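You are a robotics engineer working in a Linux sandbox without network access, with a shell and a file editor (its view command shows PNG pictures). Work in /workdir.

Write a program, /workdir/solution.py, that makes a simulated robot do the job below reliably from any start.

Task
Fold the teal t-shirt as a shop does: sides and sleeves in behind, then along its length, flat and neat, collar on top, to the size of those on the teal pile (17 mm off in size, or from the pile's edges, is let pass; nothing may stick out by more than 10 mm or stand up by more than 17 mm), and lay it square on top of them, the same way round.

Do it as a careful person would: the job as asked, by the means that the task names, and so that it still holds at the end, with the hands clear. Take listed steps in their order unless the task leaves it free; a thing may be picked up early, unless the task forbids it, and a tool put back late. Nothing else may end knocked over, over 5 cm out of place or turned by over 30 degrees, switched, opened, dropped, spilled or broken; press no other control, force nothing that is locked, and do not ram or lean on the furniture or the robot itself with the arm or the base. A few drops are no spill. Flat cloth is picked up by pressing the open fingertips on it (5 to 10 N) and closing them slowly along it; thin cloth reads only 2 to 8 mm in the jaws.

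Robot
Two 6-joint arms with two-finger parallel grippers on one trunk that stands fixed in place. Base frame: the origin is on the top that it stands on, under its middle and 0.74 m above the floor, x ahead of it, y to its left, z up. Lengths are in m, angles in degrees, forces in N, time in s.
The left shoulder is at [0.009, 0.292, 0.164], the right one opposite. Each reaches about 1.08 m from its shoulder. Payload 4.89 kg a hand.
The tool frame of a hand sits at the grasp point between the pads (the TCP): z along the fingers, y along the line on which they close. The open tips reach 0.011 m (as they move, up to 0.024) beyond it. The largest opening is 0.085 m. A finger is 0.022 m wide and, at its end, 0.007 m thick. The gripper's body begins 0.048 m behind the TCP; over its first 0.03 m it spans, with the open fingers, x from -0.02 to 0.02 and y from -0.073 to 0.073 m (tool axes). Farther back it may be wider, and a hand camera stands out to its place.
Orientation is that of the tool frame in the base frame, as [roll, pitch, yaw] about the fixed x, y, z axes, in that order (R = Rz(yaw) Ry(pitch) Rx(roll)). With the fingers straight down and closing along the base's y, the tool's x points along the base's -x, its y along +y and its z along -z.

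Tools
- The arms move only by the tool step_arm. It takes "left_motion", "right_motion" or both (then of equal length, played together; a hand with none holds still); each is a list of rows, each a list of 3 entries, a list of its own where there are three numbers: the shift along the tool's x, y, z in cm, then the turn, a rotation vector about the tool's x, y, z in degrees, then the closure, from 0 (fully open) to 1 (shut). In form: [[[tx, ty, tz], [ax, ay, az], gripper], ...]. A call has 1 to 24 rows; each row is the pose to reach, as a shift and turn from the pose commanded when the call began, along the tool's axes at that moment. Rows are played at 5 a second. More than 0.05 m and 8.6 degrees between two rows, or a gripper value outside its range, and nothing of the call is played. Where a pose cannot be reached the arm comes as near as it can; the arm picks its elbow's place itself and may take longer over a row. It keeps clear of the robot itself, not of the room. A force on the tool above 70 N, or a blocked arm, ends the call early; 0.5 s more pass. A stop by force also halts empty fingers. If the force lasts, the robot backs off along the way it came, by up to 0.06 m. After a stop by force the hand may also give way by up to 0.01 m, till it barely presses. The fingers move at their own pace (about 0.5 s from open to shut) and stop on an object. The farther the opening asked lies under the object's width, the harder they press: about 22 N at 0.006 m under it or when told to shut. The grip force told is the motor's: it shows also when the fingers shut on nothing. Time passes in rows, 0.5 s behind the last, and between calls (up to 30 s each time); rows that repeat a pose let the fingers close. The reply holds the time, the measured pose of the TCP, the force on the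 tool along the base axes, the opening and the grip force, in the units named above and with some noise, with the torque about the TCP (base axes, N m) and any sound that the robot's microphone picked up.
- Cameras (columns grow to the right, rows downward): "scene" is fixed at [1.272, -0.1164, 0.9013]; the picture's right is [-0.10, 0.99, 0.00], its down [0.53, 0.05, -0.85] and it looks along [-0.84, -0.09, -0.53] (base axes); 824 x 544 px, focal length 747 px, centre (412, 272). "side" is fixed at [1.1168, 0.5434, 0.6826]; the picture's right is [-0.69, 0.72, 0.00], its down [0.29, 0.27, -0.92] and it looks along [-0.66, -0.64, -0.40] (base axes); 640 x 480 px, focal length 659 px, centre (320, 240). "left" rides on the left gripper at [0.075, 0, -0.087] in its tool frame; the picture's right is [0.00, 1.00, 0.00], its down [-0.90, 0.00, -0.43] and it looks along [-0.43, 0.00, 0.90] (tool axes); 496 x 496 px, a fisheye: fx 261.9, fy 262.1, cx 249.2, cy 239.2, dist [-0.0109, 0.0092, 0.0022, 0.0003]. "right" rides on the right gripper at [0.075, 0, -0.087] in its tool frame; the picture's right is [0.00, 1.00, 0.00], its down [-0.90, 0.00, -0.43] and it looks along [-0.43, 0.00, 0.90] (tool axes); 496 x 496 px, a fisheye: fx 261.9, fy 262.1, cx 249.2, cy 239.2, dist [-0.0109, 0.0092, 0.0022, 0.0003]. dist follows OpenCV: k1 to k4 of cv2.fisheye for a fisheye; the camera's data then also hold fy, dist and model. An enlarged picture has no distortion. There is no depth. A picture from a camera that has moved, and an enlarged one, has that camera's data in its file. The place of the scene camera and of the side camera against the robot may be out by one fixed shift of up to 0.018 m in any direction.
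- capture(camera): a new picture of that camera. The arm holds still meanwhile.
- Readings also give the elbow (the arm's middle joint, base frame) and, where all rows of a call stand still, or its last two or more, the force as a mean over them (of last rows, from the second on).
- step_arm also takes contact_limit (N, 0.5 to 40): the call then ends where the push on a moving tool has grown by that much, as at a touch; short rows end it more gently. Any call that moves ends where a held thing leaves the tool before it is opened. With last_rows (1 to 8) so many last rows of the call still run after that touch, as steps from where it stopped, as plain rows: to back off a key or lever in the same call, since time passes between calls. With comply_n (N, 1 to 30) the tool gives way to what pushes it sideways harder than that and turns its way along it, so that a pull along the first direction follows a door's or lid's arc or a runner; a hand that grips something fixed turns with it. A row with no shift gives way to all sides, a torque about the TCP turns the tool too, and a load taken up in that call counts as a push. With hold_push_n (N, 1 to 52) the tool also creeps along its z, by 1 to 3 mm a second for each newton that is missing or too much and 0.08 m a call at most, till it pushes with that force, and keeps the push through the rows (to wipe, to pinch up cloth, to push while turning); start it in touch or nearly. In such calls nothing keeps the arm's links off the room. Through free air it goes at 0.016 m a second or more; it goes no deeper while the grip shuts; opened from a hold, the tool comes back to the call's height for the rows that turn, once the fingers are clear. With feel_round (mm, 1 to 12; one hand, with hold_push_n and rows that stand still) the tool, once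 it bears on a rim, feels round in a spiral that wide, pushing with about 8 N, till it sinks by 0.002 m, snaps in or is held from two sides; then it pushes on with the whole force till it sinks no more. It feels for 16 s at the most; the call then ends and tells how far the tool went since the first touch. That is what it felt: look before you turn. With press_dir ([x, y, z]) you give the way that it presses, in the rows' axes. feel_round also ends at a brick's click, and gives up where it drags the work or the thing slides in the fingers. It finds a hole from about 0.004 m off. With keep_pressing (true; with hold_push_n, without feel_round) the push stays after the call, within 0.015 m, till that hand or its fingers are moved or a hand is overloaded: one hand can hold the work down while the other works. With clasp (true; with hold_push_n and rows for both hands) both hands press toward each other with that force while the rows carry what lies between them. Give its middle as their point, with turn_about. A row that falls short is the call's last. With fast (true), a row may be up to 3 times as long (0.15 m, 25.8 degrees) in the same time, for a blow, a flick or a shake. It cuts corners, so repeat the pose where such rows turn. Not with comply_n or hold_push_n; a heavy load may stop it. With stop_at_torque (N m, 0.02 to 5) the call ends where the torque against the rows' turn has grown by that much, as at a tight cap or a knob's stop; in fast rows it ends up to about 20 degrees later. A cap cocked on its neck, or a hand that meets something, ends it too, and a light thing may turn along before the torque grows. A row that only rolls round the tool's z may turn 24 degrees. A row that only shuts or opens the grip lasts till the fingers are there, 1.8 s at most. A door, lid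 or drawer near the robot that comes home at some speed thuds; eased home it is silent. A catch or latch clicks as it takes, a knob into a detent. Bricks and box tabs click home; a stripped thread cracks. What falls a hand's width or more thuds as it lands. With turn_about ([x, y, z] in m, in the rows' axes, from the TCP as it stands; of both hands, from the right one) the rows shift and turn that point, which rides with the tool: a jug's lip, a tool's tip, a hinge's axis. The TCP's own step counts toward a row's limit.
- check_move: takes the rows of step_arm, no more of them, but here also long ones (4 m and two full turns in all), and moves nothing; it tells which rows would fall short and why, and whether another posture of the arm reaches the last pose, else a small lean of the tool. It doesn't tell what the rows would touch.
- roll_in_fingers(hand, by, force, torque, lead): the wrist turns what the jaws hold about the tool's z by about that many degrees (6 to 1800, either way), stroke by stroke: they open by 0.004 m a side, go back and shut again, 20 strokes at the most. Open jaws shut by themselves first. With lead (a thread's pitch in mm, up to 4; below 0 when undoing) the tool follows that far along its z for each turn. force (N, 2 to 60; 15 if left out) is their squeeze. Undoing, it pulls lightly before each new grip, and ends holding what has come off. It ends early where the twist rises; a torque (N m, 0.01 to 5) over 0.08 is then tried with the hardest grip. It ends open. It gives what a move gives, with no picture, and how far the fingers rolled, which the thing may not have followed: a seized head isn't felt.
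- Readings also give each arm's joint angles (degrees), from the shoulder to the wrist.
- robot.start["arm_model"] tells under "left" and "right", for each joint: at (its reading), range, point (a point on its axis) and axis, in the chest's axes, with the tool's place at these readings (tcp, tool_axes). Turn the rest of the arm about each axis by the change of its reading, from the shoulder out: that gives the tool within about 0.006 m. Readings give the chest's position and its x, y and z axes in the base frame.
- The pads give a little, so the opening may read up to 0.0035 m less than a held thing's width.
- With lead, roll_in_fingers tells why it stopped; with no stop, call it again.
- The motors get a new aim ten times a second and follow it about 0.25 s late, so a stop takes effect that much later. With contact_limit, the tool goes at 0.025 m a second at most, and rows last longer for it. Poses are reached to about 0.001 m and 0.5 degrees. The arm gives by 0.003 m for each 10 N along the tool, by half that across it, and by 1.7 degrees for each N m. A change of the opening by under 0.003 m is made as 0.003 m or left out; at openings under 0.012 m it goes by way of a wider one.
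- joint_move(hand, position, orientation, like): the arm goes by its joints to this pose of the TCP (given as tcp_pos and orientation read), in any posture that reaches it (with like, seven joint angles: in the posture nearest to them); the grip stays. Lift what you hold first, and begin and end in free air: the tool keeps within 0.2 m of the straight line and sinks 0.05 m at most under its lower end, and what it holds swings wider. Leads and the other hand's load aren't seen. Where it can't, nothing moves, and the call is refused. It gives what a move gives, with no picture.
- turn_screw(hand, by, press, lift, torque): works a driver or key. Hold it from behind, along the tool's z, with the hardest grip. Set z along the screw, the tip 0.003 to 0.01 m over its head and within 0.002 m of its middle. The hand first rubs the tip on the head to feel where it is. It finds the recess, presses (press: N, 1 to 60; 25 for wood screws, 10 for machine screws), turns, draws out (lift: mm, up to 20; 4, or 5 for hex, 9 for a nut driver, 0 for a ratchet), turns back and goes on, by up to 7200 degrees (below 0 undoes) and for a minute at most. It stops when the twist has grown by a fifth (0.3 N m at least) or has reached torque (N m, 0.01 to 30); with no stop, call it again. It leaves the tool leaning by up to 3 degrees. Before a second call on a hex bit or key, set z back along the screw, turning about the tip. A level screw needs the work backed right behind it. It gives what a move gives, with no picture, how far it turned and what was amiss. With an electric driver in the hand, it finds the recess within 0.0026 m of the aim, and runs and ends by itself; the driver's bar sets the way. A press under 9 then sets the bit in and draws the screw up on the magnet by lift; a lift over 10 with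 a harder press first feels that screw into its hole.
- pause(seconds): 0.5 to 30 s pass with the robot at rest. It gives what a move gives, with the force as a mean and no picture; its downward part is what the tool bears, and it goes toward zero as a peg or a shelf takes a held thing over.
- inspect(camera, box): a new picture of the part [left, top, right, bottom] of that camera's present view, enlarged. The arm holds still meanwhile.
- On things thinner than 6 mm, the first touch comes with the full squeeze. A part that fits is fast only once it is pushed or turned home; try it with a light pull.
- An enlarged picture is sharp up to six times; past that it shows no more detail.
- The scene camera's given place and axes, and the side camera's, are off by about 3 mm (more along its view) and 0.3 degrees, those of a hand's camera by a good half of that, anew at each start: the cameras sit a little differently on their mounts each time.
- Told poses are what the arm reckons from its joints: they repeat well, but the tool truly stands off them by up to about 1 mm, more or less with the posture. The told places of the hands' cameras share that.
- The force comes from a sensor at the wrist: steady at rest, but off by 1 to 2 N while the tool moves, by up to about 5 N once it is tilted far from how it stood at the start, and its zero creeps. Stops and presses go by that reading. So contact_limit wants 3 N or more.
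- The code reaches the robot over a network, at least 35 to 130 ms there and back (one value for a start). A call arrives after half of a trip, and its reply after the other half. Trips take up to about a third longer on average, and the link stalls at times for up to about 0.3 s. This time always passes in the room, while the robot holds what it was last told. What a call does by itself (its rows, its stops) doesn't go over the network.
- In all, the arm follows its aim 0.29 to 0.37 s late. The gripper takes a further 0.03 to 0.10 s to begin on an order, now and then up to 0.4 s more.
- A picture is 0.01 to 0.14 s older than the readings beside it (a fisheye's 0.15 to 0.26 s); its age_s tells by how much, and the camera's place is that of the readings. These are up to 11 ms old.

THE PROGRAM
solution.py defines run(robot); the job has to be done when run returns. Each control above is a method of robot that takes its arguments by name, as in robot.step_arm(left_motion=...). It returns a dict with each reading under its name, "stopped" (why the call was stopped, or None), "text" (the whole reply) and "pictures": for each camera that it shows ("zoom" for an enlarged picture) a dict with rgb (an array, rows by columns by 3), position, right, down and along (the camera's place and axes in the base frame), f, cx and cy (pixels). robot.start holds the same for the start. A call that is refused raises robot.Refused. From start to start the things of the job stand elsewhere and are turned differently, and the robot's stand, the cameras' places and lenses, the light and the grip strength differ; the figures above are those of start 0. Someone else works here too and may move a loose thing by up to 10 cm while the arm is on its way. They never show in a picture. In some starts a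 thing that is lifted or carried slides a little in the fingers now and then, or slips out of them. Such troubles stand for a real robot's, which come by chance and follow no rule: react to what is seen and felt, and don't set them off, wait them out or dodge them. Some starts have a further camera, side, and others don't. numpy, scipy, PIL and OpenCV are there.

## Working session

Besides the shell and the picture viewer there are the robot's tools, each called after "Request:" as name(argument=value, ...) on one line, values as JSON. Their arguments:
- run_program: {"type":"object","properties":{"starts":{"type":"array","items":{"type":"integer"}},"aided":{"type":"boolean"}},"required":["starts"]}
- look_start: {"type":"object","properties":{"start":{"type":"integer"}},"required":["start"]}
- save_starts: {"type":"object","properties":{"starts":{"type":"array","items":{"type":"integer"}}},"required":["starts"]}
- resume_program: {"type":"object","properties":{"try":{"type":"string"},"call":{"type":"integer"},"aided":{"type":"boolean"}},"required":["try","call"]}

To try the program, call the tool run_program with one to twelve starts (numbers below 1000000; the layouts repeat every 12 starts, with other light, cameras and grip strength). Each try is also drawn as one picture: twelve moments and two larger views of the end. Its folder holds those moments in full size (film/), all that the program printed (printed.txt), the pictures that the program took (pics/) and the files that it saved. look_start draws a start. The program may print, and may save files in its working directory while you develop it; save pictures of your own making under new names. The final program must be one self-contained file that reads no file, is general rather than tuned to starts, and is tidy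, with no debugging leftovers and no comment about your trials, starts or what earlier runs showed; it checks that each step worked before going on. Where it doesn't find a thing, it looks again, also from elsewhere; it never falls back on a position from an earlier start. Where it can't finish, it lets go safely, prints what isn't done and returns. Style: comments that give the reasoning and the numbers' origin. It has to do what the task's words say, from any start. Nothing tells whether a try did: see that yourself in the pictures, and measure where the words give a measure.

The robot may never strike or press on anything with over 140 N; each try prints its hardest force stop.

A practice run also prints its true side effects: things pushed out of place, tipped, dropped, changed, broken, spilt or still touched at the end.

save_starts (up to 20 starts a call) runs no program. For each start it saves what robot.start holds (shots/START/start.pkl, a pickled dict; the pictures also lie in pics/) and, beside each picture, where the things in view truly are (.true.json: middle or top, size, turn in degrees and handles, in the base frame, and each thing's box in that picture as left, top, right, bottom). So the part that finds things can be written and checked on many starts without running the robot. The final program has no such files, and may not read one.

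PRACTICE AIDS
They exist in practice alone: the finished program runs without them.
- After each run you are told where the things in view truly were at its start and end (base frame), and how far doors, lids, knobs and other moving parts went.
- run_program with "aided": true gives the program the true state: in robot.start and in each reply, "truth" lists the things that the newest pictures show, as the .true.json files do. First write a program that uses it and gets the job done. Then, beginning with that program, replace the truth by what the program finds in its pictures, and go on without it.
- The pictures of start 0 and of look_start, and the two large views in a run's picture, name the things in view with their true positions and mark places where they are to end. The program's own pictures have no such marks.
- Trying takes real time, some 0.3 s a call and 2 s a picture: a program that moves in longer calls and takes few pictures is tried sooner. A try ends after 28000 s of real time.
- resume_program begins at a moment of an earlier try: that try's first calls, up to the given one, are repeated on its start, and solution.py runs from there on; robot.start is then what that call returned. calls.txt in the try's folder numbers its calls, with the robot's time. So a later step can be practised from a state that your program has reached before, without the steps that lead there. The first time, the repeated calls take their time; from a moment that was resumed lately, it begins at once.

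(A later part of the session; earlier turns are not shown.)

```bash
cd /workdir && wc -l src/*.py dev/*.py && cat dev/build.sh && cat dev/var.py && cat src/arm.py
```

```text
   415 src/arm.py
   546 src/job.py
   239 src/see.py
   149 dev/base.py
    39 dev/cal.py
    33 dev/cal2.py
    25 dev/cam.py
    22 dev/col.py
    52 dev/debug.py
    69 dev/dry.py
    17 dev/e1.py
    19 dev/e2.py
    45 dev/e3.py
    43 dev/e4.py
    86 dev/e5.py
    90 dev/e6.py
    22 dev/fake.py
    64 dev/fitc.py
    22 dev/fitc2.py
     4 dev/keys.py
    25 dev/kin.py
     8 dev/lib.py
    11 dev/mont.py
    26 dev/r0.py
    17 dev/r1.py
    20 dev/r2.py
    12 dev/r3.py
    27 dev/r4.py
     7 dev/rep.py
    15 dev/t1.py
    11 dev/t2.py
    41 dev/t3.py
    11 dev/t4.py
     7 dev/t5.py
     5 dev/t6.py
    12 dev/t7.py
     7 dev/var.py
    35 dev/vis.py
    16 dev/vs.py
  2314 total
cd /workdir; cat src/arm.py src/see.py src/job.py dev/keys.py dev/debug.py dev/var.py $1 > solution.py
def variants(robot):
    try: n=start_no(robot)
    except Exception: n=0
    H=[dict(hold='end',bite=0.035,across=0.068,lean=0,end=0.016,short=0.025),
       dict(hold='end',bite=0.028,across=0.076,lean=25,end=0.012,short=0.02),
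       dict(hold='side',lean=25,end=0.014,short=0.025)][n%3]
    return dict(n=n,tries=4,rounds=4,until=180,lax=0.05,scoop=[1,0.5][(n//3)%2],**H)
"""Fold the teal t-shirt as a shop does and lay it on the pile.

The shirt is shaken out by laying it down from two corners until it lies flat on its
face; its sides, then its length are folded; the packet is turned the pile's way round,
hung from both hands and laid on the pile. Every step ends with a look from a hand camera.

Places and directions on the top are complex numbers, x + iy in the base frame (m).
"""
import cv2
import numpy as np
from scipy.spatial import cKDTree
from scipy.spatial.transform import Rotation

HANDS = ('left', 'right')
SIDE = {'left': 1, 'right': -1}
OTHER = {'left': 'right', 'right': 'left'}
UP = np.array([0.0, 0.0, 1.0])


class Trouble(Exception):
    """A step did not work; the hands let go and the job goes on from what is then seen."""


def norm(v):
    return np.linalg.norm(v, axis=-1)


def unit(v):
    return v / np.maximum(norm(v), 1e-9)[..., None]


def way(z):
    """The direction of a complex number, as one of length 1."""
    return z / np.maximum(np.abs(z), 1e-9)


def degrees(z):
    return np.degrees(np.angle(z))


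def heading(angle):
    return np.exp(1j * np.radians(angle))


def xy(z):
    return np.stack([np.real(z), np.imag(z)], -1)


# ---------------------------------------------------------------- the arms' geometry

TIP = 0.024          # the shut fingertips end this far beyond the TCP
WIDEST = 0.085       # the largest opening


def pose(place, z, yaw=0.0, lean=0j, opening=0.0):
    """A hand's pose: shut fingertips' x, y, z, yaw, lean in x and y, opening.

    At yaw 0 the jaws close along y and the camera is on the robot's side. The lean points
    where the fingertips point and is as long as the tilt from upright in degrees.
    """
    return np.array([place.real, place.imag, z, yaw, lean.real, lean.imag, opening])


def axes(poses):
    """The tool's axes (as columns) for each pose."""
    c, s = np.cos(np.radians(poses[..., 3])), np.sin(np.radians(poses[..., 3]))
    o = 0 * c
    upright = np.stack([np.stack(row, -1) for row in ((-c, -s, o), (-s, c, o), (o, o, o - 1))], -2)
    tilt = np.radians(np.stack([poses[..., 5], -poses[..., 4], o], -1))
    return Rotation.from_rotvec(tilt.reshape(-1, 3)).as_matrix().reshape(upright.shape) @ upright


def drawn_back(opening):
    """How much shorter open fingers are than shut ones: 0.057 m links give the 0.013 m told."""
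    return 0.057 - np.sqrt(0.057 ** 2 - (max(opening, 0.01) / 2 - 0.005) ** 2)


# The robot stops short of itself but does not say how to get round, and does not guard its
# grippers from each other. So moves are checked on a model of rods, with the link lengths of
# arm_model and radii read off the pictures: base, shoulder, upper arm, elbow, forearm, two
# wrist links, flange, gripper, fingers, camera and the box opposite the camera.
RADII = np.array([.105, .09, .08, .09, .066, .05, .047, .046, .028, .02, .025, .02])
OWN_PAIRS = np.array([(i, j) for i in range(3) for j in range(6, 12)] + [(4, 10), (4, 11)]).T
BASE = 0.06 + 0.42j                                  # the left arm's; the right one is opposite
MAST = np.array([[0.0, 0.0, 0.0], [-0.06, 0.0, 1.0]])


def rod_gap(a, b):
    """The least distance between line segments a and b."""
    def dot(p, q):
        return np.einsum('...k,...k->...', p, q)
    u, v, w = a[..., 1, :] - a[..., 0, :], b[..., 1, :] - b[..., 0, :], a[..., 0, :] - b[..., 0, :]
    uu, uv, vv, uw, vw = dot(u, u) + 1e-9, dot(u, v), dot(v, v) + 1e-9, dot(u, w), dot(v, w)
    s = np.clip((uv * vw - vv * uw) / (uu * vv - uv * uv + 1e-12), 0, 1)
    t = np.clip((uv * s + vw) / vv, 0, 1)
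    s = np.clip((uv * t - uw) / uu, 0, 1)
    return norm(w + s[..., None] * u - t[..., None] * v)


def arm_rods(hand, poses):
    """One arm's rods for each pose (elbow up), and the squared depth to which it breaks limits."""
    mirror = np.array([1, SIDE[hand], 1.0])
    x, y, z = np.moveaxis(axes(poses), -1, 0) * mirror
    tip = poses[:, :3] * mirror
    base = np.array([BASE.real, BASE.imag, 0.164]) + 0 * tip
    flange = tip - 0.266 * z
    radius = norm((flange - base)[:, :2])
    swing = (np.arctan2((flange - base)[:, 1], (flange - base)[:, 0])
             + np.arcsin(np.minimum(1, 0.1335 / radius)))
    out = np.stack([np.cos(swing), np.sin(swing), 0 * swing], -1)
    across = np.cross(UP, out)
    link = np.cross(z, across)
    wrist = flange - 0.1 * unit(link)
    ahead, above = ((wrist - base) * out).sum(-1), (wrist - base)[:, 2]
    reach = np.hypot(ahead, above)
    bend = np.arccos(np.clip((reach ** 2 - 0.425 ** 2 - 0.392 ** 2) / (2 * 0.425 * 0.392), -1, 1))
    rise = np.arctan2(ahead, above) - np.arctan2(0.392 * np.sin(bend), 0.425 + 0.392 * np.cos(bend))
    elbow = base + 0.425 * (out * np.sin(rise)[:, None] + UP * np.cos(rise)[:, None])
    body, jaw = (0.04 + 0.1 * poses[:, 6:]) * y, poses[:, 6:] / 2 * y
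    rods = mirror * np.stack([np.stack(ends, 1) for ends in (
        (base - 0.16 * UP, base + 0.01 * UP),
        (base, base - 0.16 * across),
        (base - 0.138 * across, elbow - 0.138 * across),
        (elbow - 0.02 * across, elbow - 0.15 * across),
        (elbow - 0.007 * across, wrist + 0.127 * across),
        (wrist + 0.16 * across, wrist),
        (wrist - 0.01 * unit(link), flange),
        (flange - 0.02 * z, flange + 0.13 * z),
        (tip - 0.09 * z - body, tip - 0.09 * z + body),
        (tip - 0.03 * z - jaw, tip - 0.03 * z + jaw),
        (tip - 0.115 * z + 0.075 * x, tip - 0.13 * z + 0.03 * x),
        (tip - 0.14 * z - 0.05 * x, tip - 0.14 * z))], 1)
    i, j = OWN_PAIRS
    depth = np.c_[
        RADII[i] + RADII[j] + 0.006 - rod_gap(rods[:, i], rods[:, j]),
        0.15 - rod_gap(rods[:, 0], rods[:, 5]),
        RADII[2:8] + 0.02 - rod_gap(rods[:, 2:8], MAST),
        RADII[8:] + 0.048 - rod_gap(rods[:, 8:], MAST),            # its foot is wider
        -0.15 - rods[:, 2:5, :, 0].min(-1),                        # a wall may stand behind
        rods[:, 4:, :, 0].max(-1) + RADII[4:] - 0.69,              # and one ahead
        (RADII + 0.004 - rods[..., 2].min(-1))[:, [5, 6, 7, 8, 10, 11]],      # the top
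        0.18 - radius, reach - 0.79, 0.16 - reach,                 # folded up or stretched out
        0.2 * (0.4 - norm(link)),                                  # the wrist's dead point
        0.002 * (np.abs(SIDE[hand] * poses[:, 3] - np.degrees(swing)) - 155),
        0.003 * (norm(poses[:, 4:6]) - 62)]
    return rods, (np.maximum(depth, 0) ** 2).sum(1)


def overlap(left, right):
    """The squared depth to which the two arms' rods come nearer each other than 0.012 m."""
    depth = RADII[:, None] + RADII + 0.012 - rod_gap(left[:, :, None], right[:, None])
    return (np.maximum(depth, 0) ** 2).sum((1, 2))


def strain(rows):
    """How deep (m) each row of poses for both hands breaks any limit; 0 where it is clear."""
    (left, a), (right, b) = arm_rods('left', rows['left']), arm_rods('right', rows['right'])
    return np.sqrt(a + b + overlap(left, right))


def relax(rows, hands, freedom):
    """Lean the given hands, in place and smoothly over 5 rows, till the rows are clear.

    The fingertips stay where they are; `freedom` is 0 for a row that must not change.
    Returns the worst strain that is left.
    """
    leans = [(hand, k) for hand in hands for k in (4, 5)]
    index = np.arange(len(freedom))
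    spread = np.maximum(0, 1 - np.abs(index[:, None] - index) / 5)
    for _ in range(25):
        now = strain(rows)
        bad = np.flatnonzero((now > 0.001) & (freedom > 0))
        if not len(bad):
            break
        probe = {hand: np.tile(rows[hand][bad], (len(leans), 1, 1)) for hand in HANDS}
        for n, (hand, k) in enumerate(leans):
            probe[hand][n, :, k] += 0.5
        probed = strain({hand: probe[hand].reshape(-1, 7) for hand in HANDS})
        slope = (probed.reshape(len(leans), -1) - now[bad]).T / 0.5
        step = -unit(slope) * np.minimum(6, (now[bad] + 0.002) / np.maximum(norm(slope), 1e-5))[:, None]
        weight = spread[:, bad] * now[bad] / now[bad].max()
        change = weight @ step / np.maximum(weight.sum(1), 1e-9)[:, None]
        for n, (hand, k) in enumerate(leans):
            rows[hand][:, k] += change[:, n] * spread[:, bad].max(1) * freedom
    return strain(rows)[1:].max()


def grips(hand, place, inward, opening, like=0.0, leeway=20.0, level=0.0):
    """Poses on the top whose jaws close within `leeway` degrees of `inward`, best first.

    The inner finger comes down on `place`. Both fingertips have to touch, so the hand may
    only tilt about the closing line. Best is upright, along `inward`, with a yaw near `like`.
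    """
    off, turn, tilt = (grid.ravel() for grid in np.meshgrid(
        np.linspace(-leeway, leeway, 5), np.arange(-360, 361, 180), np.arange(-48, 49, 6.0)))
    yaw = degrees(inward) - 90 + off + turn
    poses = np.c_[xy(place - opening / 2 * inward * heading(off)),
                  level + 0.011 * np.abs(np.sin(np.radians(tilt))),        # a finger's half width dips
                  yaw, xy(tilt * heading(yaw)), np.full(len(yaw), opening)]
    cost = (off / 20) ** 2 + (tilt / 22) ** 2 + ((yaw - like) / 90) ** 2
    clear = arm_rods(hand, poses)[1] + arm_rods(hand, poses + pose(0j, 0.07))[1] < 1e-6
    best = np.flatnonzero(clear)[np.argsort(cost[clear])][:60]
    return poses[best], cost[best]


# ---------------------------------------------------------------- moving the arms

class Arms:
    """Turns lists of poses into rows of step_arm and keeps track of where the hands are."""

    def __init__(self, robot):
        self.robot = robot
        self.reply = robot.start
        self.pose = {hand: pose(0j, 0, opening=min(WIDEST, self.width(hand))) for hand in HANDS}
        self.aim = {}
        for hand in HANDS:
            self.take_reading(hand)

    def take_reading(self, hand):
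        """Take the measured pose as the commanded one, as the robot does after a stop."""
        tcp = np.array(self.reply[hand + '_tcp_pos'], float)
        tool = Rotation.from_euler('xyz', self.reply[hand + '_orientation'], degrees=True).as_matrix()
        self.aim[hand] = (tcp, tool)
        lean = way(complex(*tool[:2, 2])) * np.degrees(np.arccos(np.clip(-tool[2, 2], -1, 1)))
        upright = Rotation.from_rotvec([-lean.imag, lean.real, 0], degrees=True).apply(tool[:, 0])
        joints = self.reply[hand + '_joint angles']
        wound = SIDE[hand] * (joints[6] - joints[0])       # tells which turn the yaw is in
        yaw = (degrees(-complex(*upright[:2])) - wound + 180) % 360 - 180 + wound
        tip = tcp + TIP * tool[:, 2]
        self.pose[hand] = pose(complex(*tip[:2]), tip[2], yaw, lean, self.pose[hand][6])

    def place(self, hand):
        return complex(*self.pose[hand][:2])

    def height(self, hand):
        return self.pose[hand][2]

    def force(self, hand):
        return np.array(self.reply[hand + '_contact_force'], float)

    def width(self, hand):
        return self.reply[hand + '_gripper_width']

    def moved(self, hand, by=0j, up=0.0, lean=None, opening=None):
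        """The hand's present pose with some changes."""
        new = self.pose[hand] + pose(by, up)
        if lean is not None:
            new[4:6] = xy(lean)
        if opening is not None:
            new[6] = opening
        return new

    def plan(self, ways, step=0.047, exact=0, start=None):
        """Rows through the waypoints, `step` apart (one value, or one for each leg).

        The last `exact` waypoints keep their lean. Returns the rows and their worst strain.
        """
        start = start or self.pose
        ways = {hand: list(np.atleast_2d(points)) for hand, points in ways.items()}
        legs = max(map(len, ways.values()))
        points = {hand: [start[hand]] + ways.get(hand, []) for hand in HANDS}
        points = {hand: p + p[-1:] * (legs + 1 - len(p)) for hand, p in points.items()}
        rows, ends = {hand: [start[hand]] for hand in HANDS}, [0]
        for leg, length in enumerate(np.broadcast_to(step, legs)):
            change = {hand: points[hand][leg + 1] - points[hand][leg] for hand in HANDS}
            count = int(np.ceil(max(0.1, *(max(norm(c[:3]) / length, norm(c[3:6]) / 8.4)
                                           for c in change.values()))))
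            for hand in HANDS:       # the opening changes at once: in steps the jaws would flutter
                rows[hand] += [np.r_[(points[hand][leg] + change[hand] * k / count)[:6],
                                     points[hand][leg + 1][6]] for k in range(1, count + 1)]
            ends.append(ends[-1] + count)
        rows = {hand: np.array(rows[hand]) for hand in HANDS}
        index = np.arange(ends[-1] + 1)
        freedom = np.minimum(1, index / 1.5)
        if exact:
            freedom = np.minimum(freedom, np.clip((ends[-exact] - index) / 1.5, 0, 1))
        return rows, relax(rows, list(ways), freedom)

    def move(self, ways, step=0.047, exact=0, **options):
        """Move the hands through their waypoints; returns whether a contact_limit ended it."""
        rows, worst = self.plan(ways, step, exact)
        if worst > 0.002: log('STRAIN', worst, [rows[h][strain(rows).argmax()] for h in HANDS])  #D
        if worst > 0.025:
            raise Trouble('the arms have no clear way')
        aims = {hand: [(*self.aim[hand], None)] for hand in ways}
        for i in range(1, len(rows['left'])):
            legs = {}
            for hand in ways:
                tcp, tool, _ = aims[hand][-1]
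                new = axes(rows[hand][i])
                legs[hand] = (tcp, tool, rows[hand][i, :3] - TIP * new[:, 2] - tcp,
                              Rotation.from_matrix(tool.T @ new).as_rotvec())
            # Leaning can take a row past the 0.05 m and 8.6 degrees allowed: then split it.
            parts = int(np.ceil(max(0.1, *(max(norm(shift) / 0.0497, np.degrees(norm(turn)) / 8.55)
                                           for _, _, shift, turn in legs.values()))))
            for hand, (tcp, tool, shift, turn) in legs.items():
                aims[hand] += [(tcp + shift * k, tool @ Rotation.from_rotvec(turn * k).as_matrix(),
                                rows[hand][i, 6]) for k in np.arange(1, parts + 1) / parts]
        for first in range(1, len(aims[next(iter(ways))]), 24):
            if self.play({hand: aims[hand][first:first + 24] for hand in ways}, options):
                return True
        for hand in ways:
            self.pose[hand] = rows[hand][-1]
        return False

    def play(self, aims, options):
        """One call of step_arm; returns whether a contact_limit ended it."""
        motions = {}
        for hand, rows in aims.items():
            origin, frame = self.aim[hand]
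            motions[hand + '_motion'] = [
                [(100 * frame.T @ (tcp - origin)).tolist(),
                 Rotation.from_matrix(frame.T @ tool).as_rotvec(degrees=True).tolist(),
                 float(1 - opening / WIDEST)] for tcp, tool, opening in rows]
        try:
            self.reply = self.robot.step_arm(**motions, **options)
        except self.robot.Refused as refusal:
            for hand in aims:
                self.take_reading(hand)
            raise Trouble(f'a move was refused: {refusal}')
        for hand, rows in aims.items():
            self.aim[hand], self.pose[hand][6] = rows[-1][:2], rows[-1][2]
        missed = max(norm(self.aim[hand][0] - self.reply[hand + '_tcp_pos']) for hand in aims)
        stopped = self.reply['stopped']
        log_step(self, aims, missed)  #D
        if stopped or missed > 0.02:
            for hand in aims:
                self.take_reading(hand)
            if not (stopped and 'contact_limit' in options):
                raise Trouble(stopped or 'a hand fell short of its aim')
        return bool(stopped)

    def choose(self, wanted):
        """The best grips (hand: arguments of `grips`) that keep the arms apart, or None."""
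        poses, costs, rods = {}, {}, {}
        for hand in HANDS:
            poses[hand], costs[hand] = (grips(hand, *wanted[hand]) if hand in wanted
                                        else (self.pose[hand][None], np.zeros(1)))
            if not len(costs[hand]):
                return None
            rods[hand] = arm_rods(hand, poses[hand])[0]
        total = costs['left'][:, None] + costs['right']
        order = np.argsort(total.ravel())
        for first in range(0, len(order), 200):
            i, j = np.unravel_index(order[first:first + 200], total.shape)
            clear = np.flatnonzero(overlap(rods['left'][i], rods['right'][j]) < 1e-6)
            if len(clear):
                return {hand: poses[hand][k[clear[0]]] for hand, k in zip(HANDS, (i, j)) if hand in wanted}
        return None

    def pinch(self, wanted, thickness=0.002, hover=0.07):
        """Press the open fingertips on the cloth with 5 to 10 N and shut them along it."""
        chosen = self.choose(wanted)
        if chosen is None:
            raise Trouble('the cloth is out of reach')
        inward = {hand: way(wanted[hand][0] - complex(*grip[:2])) for hand, grip in chosen.items()}

        def at(hand, z, opening=None):
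            grip = chosen[hand].copy()
            if opening is not None:     # the hand follows the outer finger in, so the inner one does not drag the cloth
                grip += pose(inward[hand] * (grip[6] - opening) / 2 * V.get('scoop', 1), 0, opening=opening - grip[6])
            grip[2] += z - drawn_back(grip[6]) * np.cos(np.radians(norm(grip[4:6])))
            return grip
        for _ in range(3):
            self.move({hand: [self.moved(hand, up=max(0, hover - self.height(hand)), opening=grip[6]),
                              at(hand, hover), at(hand, thickness + 0.014)] for hand, grip in chosen.items()},
                      exact=2 if hover <= 0.07 else 1)
            unloaded = {hand: self.force(hand)[2] for hand in chosen}
            level = dict.fromkeys(chosen, thickness)
            for _ in range(5):
                self.move({hand: at(hand, level[hand]) for hand in chosen}, exact=1)
                load = {hand: self.force(hand)[2] - unloaded[hand] for hand in chosen}
                # Arm and pads give about 0.001 m for each 2.2 N.
                level = {hand: level[hand] - np.clip((7.5 - load[hand]) / 2200, -0.01, 0.003) for hand in chosen}
                if all(3.5 < load[hand] < 14 for hand in chosen):
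                    break
            # Slowly down to 0.012 m; from there the gripper would open again between steps.
            self.move({hand: [at(hand, level[hand], opening) for opening in (*np.linspace(grip[6], 0.013, 4), 0)]
                       for hand, grip in chosen.items()}, exact=5)
            log('pinched', [(h, round(self.width(h), 4), self.force(h)[2] - unloaded[h]) for h in chosen])  #D
            chosen = {hand: grip + pose(0.004 * inward[hand], 0, opening=0.008) for hand, grip in chosen.items() if not self.holds(hand)}
            if not chosen:
                return
            hover = thickness + 0.03
        raise Trouble('the fingers did not get hold of the cloth')

    def press(self, hand, where, force):
        """Set the fingertips down at the pose `where` or below, till they bear about `force`."""
        start = where + pose(0j, -drawn_back(where[6]))
        self.move({hand: [self.moved(hand, up=max(0, 0.12 - self.height(hand)), opening=where[6]),
                          start + pose(0j, 0.07), start]}, exact=2)
        unloaded = self.force(hand)[2]
        for _ in range(14):
            load = self.force(hand)[2] - unloaded
            if load > 0.7 * force:
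                return
            self.move({hand: self.moved(hand, up=-0.004 if load < 0.8 else -0.002)}, exact=1)
        raise Trouble('the fingers found nothing to press on')

    def holds(self, hand):
        """Whether the jaws are shut on cloth: empty they read 0, on a double layer 0.0015 m or more."""
        return self.pose[hand][6] == 0 and self.width(hand) > 0.0009

    def let_go(self, towards, slide=0.03):
        """Open a little and slide off the cloth (hand: direction), which smooths the pinch out."""
        self.move({hand: [self.moved(hand, by * toward, up, opening=self.width(hand) + 0.018)
                          for by, up in ((0, 0), (slide, 0), (slide + 0.01, 0.06))]
                   for hand, toward in towards.items()}, step=[0.02, 0.02, 0.035])

    def picture(self, hand, box=None):
        reply = self.robot.capture(camera=hand) if box is None else self.robot.inspect(camera=hand, box=box)
        self.seen = reply.get('truth')  #D
        return next(iter(reply['pictures'].values()))
```

```bash
cd /workdir && cat src/see.py
```

```text
# ---------------------------------------------------------------- seeing

CELL = 0.0012        # an enlarged picture of the whole shirt has about this much to a pixel
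SPACING = 0.002      # between the points of an outline


def project(picture, places, z):
    """The pixels of places at height z, and whether the picture shows them."""
    offset = np.dstack([np.real(places), np.imag(places), z + 0 * np.real(places)]) - picture['position']
    x, y, depth = (offset @ np.asarray(picture[axis]) for axis in ('right', 'down', 'along'))
    if picture.get('model') == 'fisheye':
        angle = np.arctan2(np.hypot(x, y), depth)
        bent = angle * np.polyval([*picture['dist'][::-1], 1], angle ** 2)
        scale, shown = bent / np.maximum(np.hypot(x, y), 1e-9), angle < 1.08
    else:
        scale, shown = 1 / np.maximum(depth, 1e-6), depth > 0.01
    u = picture['cx'] + picture['f'] * x * scale
    v = picture['cy'] + picture.get('fy', picture['f']) * y * scale
    rows, columns = picture['rgb'].shape[:2]
    return u, v, shown & (u >= 0) & (u <= columns - 1) & (v >= 0) & (v <= rows - 1)


def area(line):
    """The area inside a closed line, positive where it runs anticlockwise."""
    return np.sum(np.conj(line) * np.roll(line, -1)).imag / 2


def resample(corners):
    """Evenly spaced points along a closed line, anticlockwise."""
    corners = corners if area(corners) > 0 else corners[::-1]
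    closed = np.r_[corners, corners[0]]
    run = np.r_[0, np.cumsum(np.abs(np.diff(closed)))]
    return np.interp(np.arange(0, run[-1], SPACING), run, closed)


def tangents(line):
    return way(np.roll(line, -3) - np.roll(line, 3))


def symmetric(half):
    """The whole outline of a shape from the corners of its left half."""
    return resample(np.r_[half, np.conj(half[::-1])])


def distance_to(polygon, places):
    """How far each place lies outside the polygon (below 0 inside)."""
    contour = xy(polygon).astype(np.float32)
    return -np.array([cv2.pointPolygonTest(contour, (p.real, p.imag), True) for p in np.atleast_1d(places)])


def hull(places):
    return cv2.convexHull(xy(places).astype(np.float32))[:, 0] @ np.array([1, 1j])


class View:
    """Pictures from one place, laid flat on the level z around `centre`, and sorted by colour."""

    def __init__(self, pictures, z, centre, half, cell=CELL):
        self.z, self.cell, self.corner = z, cell, centre + half
        self.eye = np.asarray(pictures[0]['position'])
        self.grid = (self.corner - np.arange(0, 2 * half.real, cell)[:, None]
                     - 1j * np.arange(0, 2 * half.imag, cell))
        self.rgb = np.zeros((*self.grid.shape, 3), np.uint8)
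        self.shown = np.zeros(self.grid.shape, bool)
        for picture in pictures:          # the enlarged one comes last and covers the wide one
            u, v, shown = project(picture, self.grid, z)
            laid = cv2.remap(picture['rgb'], u.astype(np.float32), v.astype(np.float32), cv2.INTER_LINEAR)
            self.rgb[shown] = laid[shown]
            self.shown |= shown
        # Log ratios to green do not depend on brightness; the grey top takes out the colour cast.
        level = cv2.GaussianBlur(self.rgb.astype(np.float32), (0, 0), 0.8) + 2
        red, blue = np.log(level[..., 0] / level[..., 1]), np.log(level[..., 2] / level[..., 1])
        top = (level[..., 1] > 60) & (red > -0.15) & (blue > -0.45) & (self.grid.real < 0.5)
        if top.sum() > 100:
            top &= red - blue <= np.percentile((red - blue)[top], 60)
            red, blue = red - np.median(red[top]), blue - np.median(blue[top])
        # Measured so (red, blue): teal (-0.6, 0.05), the arms' blue caps (-0.3, 0.13), the
        # print's cheese (0.1, -0.7) and crust (0.27, -0.6), floor tiles (0.4, -0.5).
        lit = level[..., 1] > 14
        self.teal = lit & (red + np.minimum(blue, 0) < -0.27) & (red < 0) & (blue < 0.03 - 0.17 * red)
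        self.cheese = lit & (blue < -0.25) & (red < -0.3 * blue) & (red >= 0)
        self.crust = lit & (blue < -0.28) & (red < -0.6 * blue) & (red >= -0.3 * blue)
        self.warm = lit & (blue < -0.25)
        self.floor = lit & (red > 0.2) & (red >= -0.6 * blue)
        near_cheese = cv2.distanceTransform((~self.cheese).astype(np.uint8), cv2.DIST_L2, 3) * cell
        self.crust &= near_cheese < 0.03

    def cells(self, places):
        """Column and row of places."""
        return np.round(xy((self.corner - places) / self.cell)[..., ::-1]).astype(np.int32)

    def inside(self, polygon):
        return cv2.fillPoly(np.zeros(self.grid.shape, np.uint8), [self.cells(polygon)], 1) > 0

    def covered_by(self, polygon, height):
        """What an upright block on that polygon hides on this view's level."""
        eye = complex(*self.eye[:2])
        return hull(np.concatenate([eye + (polygon - eye) * (self.eye[2] - self.z) / (self.eye[2] - z)
                                    for z in (0, height)]))

    def outlines(self, mask, least):
        """The outer lines of the patches of more than `least` square metres, largest first."""
        mask = cv2.morphologyEx(mask.astype(np.uint8), cv2.MORPH_CLOSE, np.ones((3, 3)))
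        mask = cv2.morphologyEx(mask, cv2.MORPH_OPEN, np.ones((3, 3)))
        found = []
        for contour in cv2.findContours(mask, cv2.RETR_EXTERNAL, cv2.CHAIN_APPROX_NONE)[0]:
            if cv2.contourArea(contour) * self.cell ** 2 > least:
                line = self.grid[contour[:, 0, 1], contour[:, 0, 0]]
                found.append(resample((np.roll(line, 1) + 2 * line + np.roll(line, -1)) / 4))
        return sorted(found, key=area, reverse=True)

    def cloth(self):
        return self.teal | self.cheese | self.crust

    def shows_print(self, outline):
        """Whether more of the print than a fingertip's worth shows inside an outline."""
        inside = cv2.erode(self.inside(outline).astype(np.uint8), np.ones((7, 7))) > 0
        return np.sum(self.warm & inside) * self.cell ** 2 > 1e-4


class Outline:
    """The line round a piece of cloth, to which patterns are fitted."""

    TURN = 0.012     # in matching, an edge that is a radian askew counts as this far off

    def __init__(self, points):
        self.points, self.along = points, tangents(points)
        self.tree = cKDTree(np.c_[xy(points), xy(self.TURN * self.along)])

    def corners(self):
        """(place, direction into the cloth, angle) of each corner, judged over 0.024 m each way."""
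        ahead, behind = (np.roll(self.points, k) - self.points for k in (-12, 12))
        angle = degrees(behind / ahead) % 360
        sharpest = np.min([np.roll(angle, k) for k in range(-8, 9)], axis=0)
        return [(self.points[i], way(ahead[i]) * heading(angle[i] / 2), angle[i])
                for i in np.flatnonzero((angle < 145) & (angle <= sharpest))]

    def fit(self, points, along, origin, turn, gates=(0.03, 0.02, 0.012, 0.008, 0.008)):
        """Shift and turn a pattern (origin + turn * points) onto the line, by nearest points.

        Returns origin, turn and how far each of the pattern's points is left from the line.
        """
        for gate in (*gates, None):
            placed = origin + turn * points
            off, nearest = self.tree.query(np.c_[xy(placed), xy(self.TURN * turn * along)])
            if gate is None:
                return origin, turn, off
            normal, middle = 1j * self.along[nearest], placed.mean()
            weight = 1 / (1 + (off / gate) ** 4)
            system = np.c_[xy(normal), (10j * (placed - middle) / normal).real]
            target = ((self.points[nearest] - placed) / normal).real
            x, y, spin = np.linalg.solve((system.T * weight) @ system + np.eye(3), (system.T * weight) @ target)
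            origin = middle + (origin - middle) * np.exp(10j * spin) + complex(x, y)
            turn = turn * np.exp(10j * spin)

    def outermost(self, place, outward, within):
        """The point near `place` that reaches farthest along `outward`, or None."""
        near = self.points[np.abs(self.points - place) < within]
        return near[np.argmax((near / outward).real)] if len(near) else None


def agreement(off):
    """1 for a pattern that lies on the line, falling to 0 as it is left more than 0.008 m off."""
    return np.mean(1 / (1 + (off / 0.008) ** 4))


# The flat shirt, measured from above. The real part runs from the hem's middle to the collar.
HEM, ARMPIT, CUFF, SLEEVE, NECK = 0.158j, 0.252 + 0.158j, 0.236 + 0.192j, 0.30 + 0.24j, 0.415 + 0.05j
SHIRT = symmetric(np.array([HEM, ARMPIT, CUFF, SLEEVE, 0.367 + 0.132j, 0.403 + 0.057j, NECK,
                            0.404 + 0.03j, 0.40 + 0.005j]))
SHIRT_ALONG = tangents(SHIRT)


class Corner:
    """A corner of the pattern as found on an outline, near where (origin, turn) expects it.

    The cloth shears by several degrees without a wrinkle, so each corner is fitted by itself.
    `score` tells how much of the edge within `reach` of it has the pattern's shape.
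    """

    def __init__(self, outline, corner, origin, turn, within, reach=0.11):
        middle = int(reach / SPACING)
        index = (np.argmin(np.abs(SHIRT - corner)) + np.arange(-middle, middle + 1)) % len(SHIRT)
        points, along = SHIRT[index], SHIRT_ALONG[index]
        inward = way(way(points[middle + 15] - corner) + way(points[middle - 15] - corner))
        self.score, self.place, self.inward = 0.0, None, turn * inward
        for place, bisector, _ in outline.corners():
            if abs(place - origin - turn * corner) > within:
                continue
            for guess in (turn, bisector / inward):
                at, turned, off = outline.fit(points, along, place - guess * corner, guess, (0.02, 0.015, 0.01, 0.008))
                tip = outline.outermost(at + turned * corner, -turned * inward, 0.025)
                score = agreement(off)
                if tip is not None and abs(degrees(turned / turn)) < 35 and score > self.score:
                    self.score, self.place, self.inward = score, tip, turned * inward


def fit_shirt(outline):
    """Origin, turn and agreement of the whole pattern where it suits the outline best."""
    centre, fits = outline.points.mean(), []
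    for turn in heading(np.arange(0, 360, 20)):
        origin, turn, off = outline.fit(SHIRT[::4], SHIRT_ALONG[::4], centre - turn * SHIRT.mean(), turn,
                                        (0.06, 0.04, 0.03, 0.02, 0.015, 0.015))
        fits.append((origin, turn, agreement(off / 2)))
    return max(fits, key=lambda fit: fit[2])


# A shirt of the pile seen from above, about its middle; the real part points to its collar.
PILE_HALF = 0.1145 + 0.0945j
PILE_BOX = np.array([PILE_HALF, -np.conj(PILE_HALF), -PILE_HALF, np.conj(PILE_HALF)])
PIZZA = symmetric(np.array([-0.108 + 0.002j, -0.021 + 0.043j, -0.018 + 0.048j, -0.012 + 0.05j,
                            -0.005 + 0.048j, -0.002 + 0.042j]))
PIZZA_ALONG = tangents(PIZZA)


def find_piles(view):
    """(middle, direction of the collar) of each whole print with a folded shirt's worth of teal round it."""
    found, cloth = [], view.cloth()
    for line in view.outlines(view.cheese | view.crust, 0.003):
        patch = view.inside(line)
        if area(line) > 0.01 or min(np.sum(patch & view.crust), np.sum(patch & view.cheese)) < 10:
            continue
        turn = way(view.grid[patch & view.crust].mean() - view.grid[patch & view.cheese].mean())
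        middle, turn, off = Outline(line).fit(PIZZA, PIZZA_ALONG, line.mean() - turn * PIZZA.mean(), turn)
        round_it = view.inside(middle + turn * PILE_BOX * 0.85) & view.shown & ~patch
        if agreement(off * 1.5) > 0.8 and cloth[round_it].mean() > 0.85:
            found.append((middle, turn))
    return found


def front_edge(view, y):
    """The x at which the top ends ahead of the robot around y, or None where no floor shows."""
    strip = view.shown & (np.abs(view.grid.imag - y) < 0.15)
    share = (view.floor & strip).sum(1) / np.maximum(strip.sum(1), 20)
    x = view.grid[:, 0].real
    beyond = x[(share > 0.5) & (x > 0.4)]
    return beyond.min() if len(beyond) * view.cell > 0.02 else None
```

```bash
cd /workdir && sed -n 1,290p src/job.py
```

```text
# ---------------------------------------------------------------- the job

PILE_TOP = 0.042     # two shirts of 0.021 m
WIDTH, LENGTH = 0.185, 0.224      # of the packet aimed at
GRIP = 0.068         # the hands hold the strip and the packet this far from its middle line
STRIP = symmetric(np.array([0.5j * WIDTH, 0.385 + 0.5j * WIDTH, 0.403 + 0.057j, NECK, 0.404 + 0.03j, 0.40 + 0.005j]))
PACKET = symmetric(np.array([0.5j * WIDTH, LENGTH - 0.03 + 0.5j * WIDTH, LENGTH + 0.05j, LENGTH - 0.015 + 0.005j]))


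def own(hand, corner):
    """That corner of the pattern on this hand's side, with the collar towards the robot."""
    return corner if hand == 'right' else np.conj(corner)


def bite(place, inward, depth=0.022, like=0.0):
    """A grip on an edge: one finger `depth` in on the cloth, the other 0.008 m off it on the top.

    Deeper bites gather a bunch that stays in the cloth.
    """
    return place + depth * inward, inward, depth + 0.008, like


def parked(hand, work=0j):
    """Out of the way of the other hand, which works at that place."""
    return pose(0.42 + 1j * SIDE[hand] * max(0.5, SIDE[hand] * work.imag + 0.35), 0.3, opening=0.04)


class Job:
    def __init__(self, robot):
        self.arms = Arms(robot)
        self.pile = None            # its middle and the direction of its collar
        self.front = 0.56           # the top's front edge, or as much of a deeper top as is used
        self.shirt_at = None        # where to look for the shirt first
        self.pile_top = PILE_TOP
        self.chance = np.random.default_rng(0)      # so that a grip that failed is not tried over and over

    # ------------------------------------------------------------ looking

    def look(self, centre, half, z=0.003, holder=None, height=0.38):
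        """A view of the top around `centre` from straight above; the other arm goes out of the way."""
        arms = self.arms
        if holder:
            hand = OTHER[holder]
        else:       # near the middle the hand that is farther in looks, so that the arms do not cross
            hand = min(HANDS, key=lambda h: arms.place(h).real - 1.5 * SIDE[h] * centre.imag)
        # The camera sits 0.075 m on the robot's side of the fingers.
        above = pose(np.clip(centre.real, 0.2, 0.42) + 0.08 + 1j * centre.imag, height, opening=0.04)
        rise = {h: arms.moved(h, up=max(0, 0.14 - arms.height(h))) for h in HANDS}
        ways = {hand: [rise[hand], above]}
        if not holder and abs(arms.place(OTHER[hand]) - parked(OTHER[hand])[:2] @ [1, 1j]) > 0.02:
            middle = (rise[OTHER[hand]] + parked(OTHER[hand])) / 2
            ways = {hand: [rise[hand], rise[hand] + pose(0j, 0.05), above],
                    OTHER[hand]: [rise[OTHER[hand]], middle, parked(OTHER[hand])]}
        arms.move(ways)
        wide = arms.picture(hand)
        u, v, _ = project(wide, centre + np.array([half, -half, np.conj(half), -np.conj(half)]), z)
        last = wide['rgb'].shape[0] - 1
        box = [int(np.clip(edge, 0, last)) for edge in (u.min(), v.min(), u.max(), v.max())]
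        self.pictures = [wide, arms.picture(hand, box)]
        return View(self.pictures, z, centre, half + 0.06 + 0.1j)

    def survey(self):
        """Look over the whole top from both hands; returns their wide pictures."""
        arms = self.arms
        arms.move({hand: [arms.moved(hand, up=max(0, 0.2 - arms.height(hand))),
                          pose(0.4 + 0.34j * SIDE[hand], 0.38, opening=0.04)] for hand in HANDS})
        return [arms.picture(hand) for hand in HANDS]

    def pile_box(self, margin=0.0):
        middle, turn = self.pile
        return middle + turn * (PILE_BOX + margin * (np.sign(PILE_BOX.real) + 1j * np.sign(PILE_BOX.imag)))

    def look_at_pile(self):
        """Measure the pile closely; someone may have moved it by 0.1 m since it was last seen."""
        for shift in (0, 0.08, -0.1j, 0.1j):
            self.look(self.pile[0] + shift, 0.16 + 0.16j, self.pile_top, height=0.3)
            if self.update_pile(self.pictures):
                log_pile(self)  #D
                return
        raise Trouble('the pile is not to be seen')

    def update_pile(self, pictures):
        seen = find_piles(View(pictures, self.pile_top - 0.003, self.pile[0], 0.24 + 0.24j))
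        seen = [pile for pile in seen if abs(pile[0] - self.pile[0]) < 0.14]
        if seen:
            self.pile = min(seen, key=lambda pile: abs(pile[0] - self.pile[0]))
        return bool(seen)

    def get_bearings(self):
        """Find the pile, the top's front edge and the shirt."""
        pictures = self.survey()
        for place in (None, 0.3 + 0j, 0.3 + 0.62j, 0.3 - 0.62j):
            if place is not None:
                self.look(place, 0.25 + 0.25j)
                pictures.append(self.pictures[0])
            piles = [pile for picture in pictures
                     for pile in find_piles(View([picture], PILE_TOP - 0.003, 0.35 + 0j, 0.35 + 0.9j, 0.002))]
            if piles:
                break
        else:
            raise Trouble('no pile was found')
        self.pile = piles[0]
        views = [View([picture], 0.0, 0.35 + 0j, 0.35 + 0.9j, 0.002) for picture in pictures]
        self.front = min([0.56] + [edge for edge in (front_edge(view, 0) for view in views) if edge])
        self.locate_shirt(views)
        log('bearings', self.pile, self.front, self.shirt_at, self.work_y())  #D

    def shirt_outlines(self, view):
        """The outlines of cloth in the view, without the pile (its lower shirt stands out a little)."""
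        pile = view.inside(view.covered_by(self.pile_box(0.015), PILE_TOP))
        return view.outlines(view.cloth() & ~pile, 0.008)

    def locate_shirt(self, views):
        lines = [line for view in views for line in self.shirt_outlines(view)]
        if not lines:
            raise Trouble('the shirt is not to be seen')
        self.shirt_at = max(lines, key=area).mean()

    def look_at_shirt(self, z=0.003, half=0.25 + 0.27j, holder=None, height=0.38):
        """The view and the outline of the shirt, which is searched for if it has gone."""
        for again in (False, True, True):
            if again:
                self.locate_shirt([View([picture], 0.0, 0.35 + 0j, 0.35 + 0.9j, 0.002) for picture in self.survey()])
            view = self.look(self.shirt_at, half, z, holder, height)
            self.update_pile(self.pictures[:1])
            lines = self.shirt_outlines(view)
            if lines:
                line = min(lines, key=lambda line: abs(line.mean() - self.shirt_at))
                log_view(self, view, line)  #D
                if holder or abs(line.mean() - self.shirt_at) < 0.15:
                    return view, Outline(line)
            elif holder:
                break
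        raise Trouble('the shirt is not where it should be')

    def work_y(self):
        """The y nearest the middle at which the spread shirt clears the pile by a finger's room."""
        hem = self.front - 0.02
        room = np.r_[hem - SHIRT[::8], hem + SLEEVE.imag * np.array([1j, -1j])]
        box = self.pile_box()
        return next((y for y in np.arange(0, 0.2, 0.01) * -np.sign(self.pile[0].imag)
                     if distance_to(box, room + 1j * y).min() > 0.045), -0.2 * np.sign(self.pile[0].imag))

    # ------------------------------------------------------------ spreading the shirt

    def take_loose_corner(self, outline):
        """Pinch a corner that sticks out of the heap, clear of the pile; returns the hand."""
        centre = outline.points.mean()
        corners = outline.corners() + [(place, way(centre - place), 180) for place in outline.points[::25]]
        corners = [corner for corner in corners if corner[0].real < self.front - 0.015
                   and distance_to(self.pile_box(), corner[0])[0] > 0.07 and abs(corner[0]) > 0.1]
        corners.sort(key=lambda corner: corner[2] / 2000 - abs(corner[0] - centre) + self.chance.uniform(0, 0.01)
                     + max(0, 0.2 - abs(corner[0].real + 1j * abs(corner[0].imag) - BASE)))
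        for place, inward, _ in corners:
            for hand in ('right', 'left'):
                grip = bite(place, inward)
                if SIDE[hand] * place.imag > -0.14 and len(grips(hand, *grip)[0]):
                    self.arms.move({OTHER[hand]: parked(OTHER[hand], place)})
                    self.arms.pinch({hand: grip}, hover=0.13)
                    return hand
        raise Trouble('no corner of the shirt can be reached')

    def lay_tail(self, holder):
        """Hang the shirt from one hand and lay its tail down in a line towards that hand's side."""
        arms, hand, side = self.arms, OTHER[holder], SIDE[holder]
        tail = 0.36 + 1j * (self.work_y() - 0.16 * side)
        # No two corners are more than 0.5 m apart, so at 0.56 m the shirt hangs free. Going down
        # as fast as along lays it out without dragging.
        hung = pose(tail, 0.56)
        arms.move({holder: [arms.moved(holder, up=max(0, 0.3 - arms.height(holder))), hung, hung, hung],
                   hand: [parked(hand), pose(tail + 0.06 - 0.36j * side, 0.3, opening=0.04)]})
        arms.move({holder: [pose(tail + 0.02j * side, 0.5), pose(tail + 0.1j * side, 0.44),
                            pose(tail + 0.38j * side, 0.18, lean=-20j * side)]}, step=[0.03, 0.04, 0.047])
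        self.shirt_at = tail - 0.03 + 0.05j * side

    def take_far_end(self, holder):
        """With the other hand, pinch what hangs lowest from this one: a sleeve's tip or a hem corner."""
        arms, hand = self.arms, OTHER[holder]
        self.lay_tail(holder)
        _, outline = self.look_at_shirt(half=0.17 + 0.2j, holder=holder, height=0.3)
        line = outline.points
        i = np.argmax(np.abs(line - arms.place(holder)))
        inward = way(way(line[(i + 14) % len(line)] - line[i]) + way(line[i - 14] - line[i])
                     + 0.3 * way(line.mean() - line[i]))
        arms.pinch({hand: bite(line[i], inward)})

    def pair(self, x, z, span, lean=0.0):
        """Poses for both hands side by side over the work place."""
        return {hand: pose(x + 1j * (self.y + SIDE[hand] * span / 2), z, lean=complex(lean)) for hand in HANDS}

    def follow(self, *pairs, **options):
        self.arms.move({hand: [pair[hand] for pair in pairs] for hand in HANDS}, **options)

    def hang_taut(self):
        """Lift the shirt with both hands and spread them till it is just taut; returns their span."""
        arms, self.y = self.arms, self.work_y()
        span = min(0.44, norm(arms.pose['left'][:3] - arms.pose['right'][:3]))
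        self.follow({hand: arms.moved(hand, up=0.05) for hand in HANDS}, *[self.pair(0.36, 0.4, span)] * 4)

        def pull():
            return (arms.force('right') - arms.force('left'))[1]
        slack = pull()
        while span < 0.55:
            span += 0.02
            self.follow(*[self.pair(0.36, 0.4, span)] * 3)
            log('span', span, pull() - slack)  #D
            if pull() - slack > 2:      # the two readings part by about 4 N for 0.015 m of stretch
                log('taut', span, pull() - slack)  #D
                return span - (pull() - slack) / 270 - 0.004
        raise Trouble('a hand has lost the shirt')

    def take_far_corners(self, outline):
        """Get hold of two corners that are as far apart as the shirt allows; returns their span."""
        hand = self.take_loose_corner(outline)
        for _ in range(3):
            self.take_far_end(hand)
            span = self.hang_taut()
            if span > 0.43:
                return span
            self.arms.move({hand: [self.arms.moved(hand, by * 1j * SIDE[hand], opening=0.04) for by in (0, 0.1)]})
            hand = OTHER[hand]
        raise Trouble('the shirt is tangled')

    def lay_outwards(self, span):
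        """Lay the shirt down with the hands going away from the robot; they keep hold."""
        end = self.front - 0.035
        start = max(0.22, end - 0.31)
        self.follow(*[self.pair(start, 0.37, span)] * 4)
        self.follow(self.pair(start + 0.02, 0.29, span, -10), self.pair(end, 0.012, span, -20), step=[0.03, 0.04])
        self.shirt_at = end - 0.17 + 1j * self.y

    def lay_by_sleeves(self):
        """Lay the shirt, held by both sleeves, on its face with the collar towards the robot.

        The shoulders hang down from between the hands and would end under the shirt. So the hands
        go back a little as they come down; that leaves a pleat, which is then drawn out.
        """
        span, hem = self.hang_taut() - 0.02, self.front
        self.follow(*[self.pair(hem, 0.39, span, -20)] * 4)
        self.follow(self.pair(hem - 0.025, 0.325, span, -20), self.pair(hem - 0.205, 0.16, span, -25),
                    self.pair(hem - 0.135, 0.011, span, -25), step=[0.025, 0.035, 0.03])
        self.arms.let_go({hand: 1j * SIDE[hand] for hand in HANDS})
        self.shirt_at = hem - 0.17 + 1j * self.y
        self.draw_out(self.look_at_shirt()[1].points)

    def draw_out(self, line):
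        """Pinch both shoulders and draw them towards the robot till the hem follows by 0.025 m."""
        middle, spots = (line.imag.min() + line.imag.max()) / 2, {}
        for hand in HANDS:
            edge = line[np.abs(line.imag - middle - 0.085 * SIDE[hand]) < 0.004]
            if not len(edge):
                raise Trouble('the shirt did not spread')
            spots[hand] = bite(edge[np.argmin(edge.real)], 1 + 0j, like=-90.0 * SIDE[hand])
        self.arms.pinch(spots)
        hem = min(line.real.max() - 0.03, self.front - 0.02)
        goals = {hand: max(0.115, hem - 0.39) + 1j * (self.y + 0.085 * SIDE[hand]) - self.arms.place(hand) for hand in HANDS}
        self.arms.move({hand: [self.arms.moved(hand, part * by, up) for part, up in ((0.2, 0.02), (0.85, 0.02), (1, 0.008))]
                        for hand, by in goals.items()}, step=0.025)
        self.arms.let_go(dict.fromkeys(HANDS, -1), 0.018)
        self.shirt_at = hem - 0.21 + 1j * self.y

    def take_sleeves(self, span, keeper, face_up=False):
        """From a hold on two far corners, get each sleeve's tip into its own hand.

        Held by a sleeve and the opposite hem corner, the shirt lies down folded once, with the
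        other sleeve flat on the robot's side. If its print is down, the held sleeve is in the
        right hand for the job. `keeper` is a hand known to hold a sleeve, or None.
        """
        arms = self.arms
        for _ in range(5):
            self.lay_outwards(span)
            held = {hand: arms.place(hand) for hand in HANDS}
            arms.let_go({hand: 1j * SIDE[hand] for hand in HANDS if hand != keeper})
            if keeper:
                arms.move({keeper: arms.moved(keeper, lean=-10 - 30j * SIDE[keeper])})
            view, outline = self.look_at_shirt(holder=keeper, height=0.34)

            def expected(left, right, corner):
                turn = way((held['right'] - held['left']) / (right - left))
                origin = (held['left'] + held['right'] - turn * (left + right)) / 2
                return Corner(outline, corner, origin, turn, 0.13, 0.19)

            def again(hand, inward):
                return bite(outline.outermost(held[hand], -inward, 0.06) or held[hand], inward)
            sleeves = {'left': expected(np.conj(SLEEVE), HEM, SLEEVE),
                       'right': expected(np.conj(HEM), SLEEVE, np.conj(SLEEVE))}
            hems = {hand: expected(SLEEVE, np.conj(SLEEVE), np.conj(own(OTHER[hand], HEM))) for hand in HANDS}
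            hand = keeper or max(HANDS, key=lambda h: max(sleeves[h].score, hems[h].score))
            free, sleeve, hem = OTHER[hand], sleeves[hand], hems[hand]
            face_up = face_up or view.shows_print(outline.points)
```

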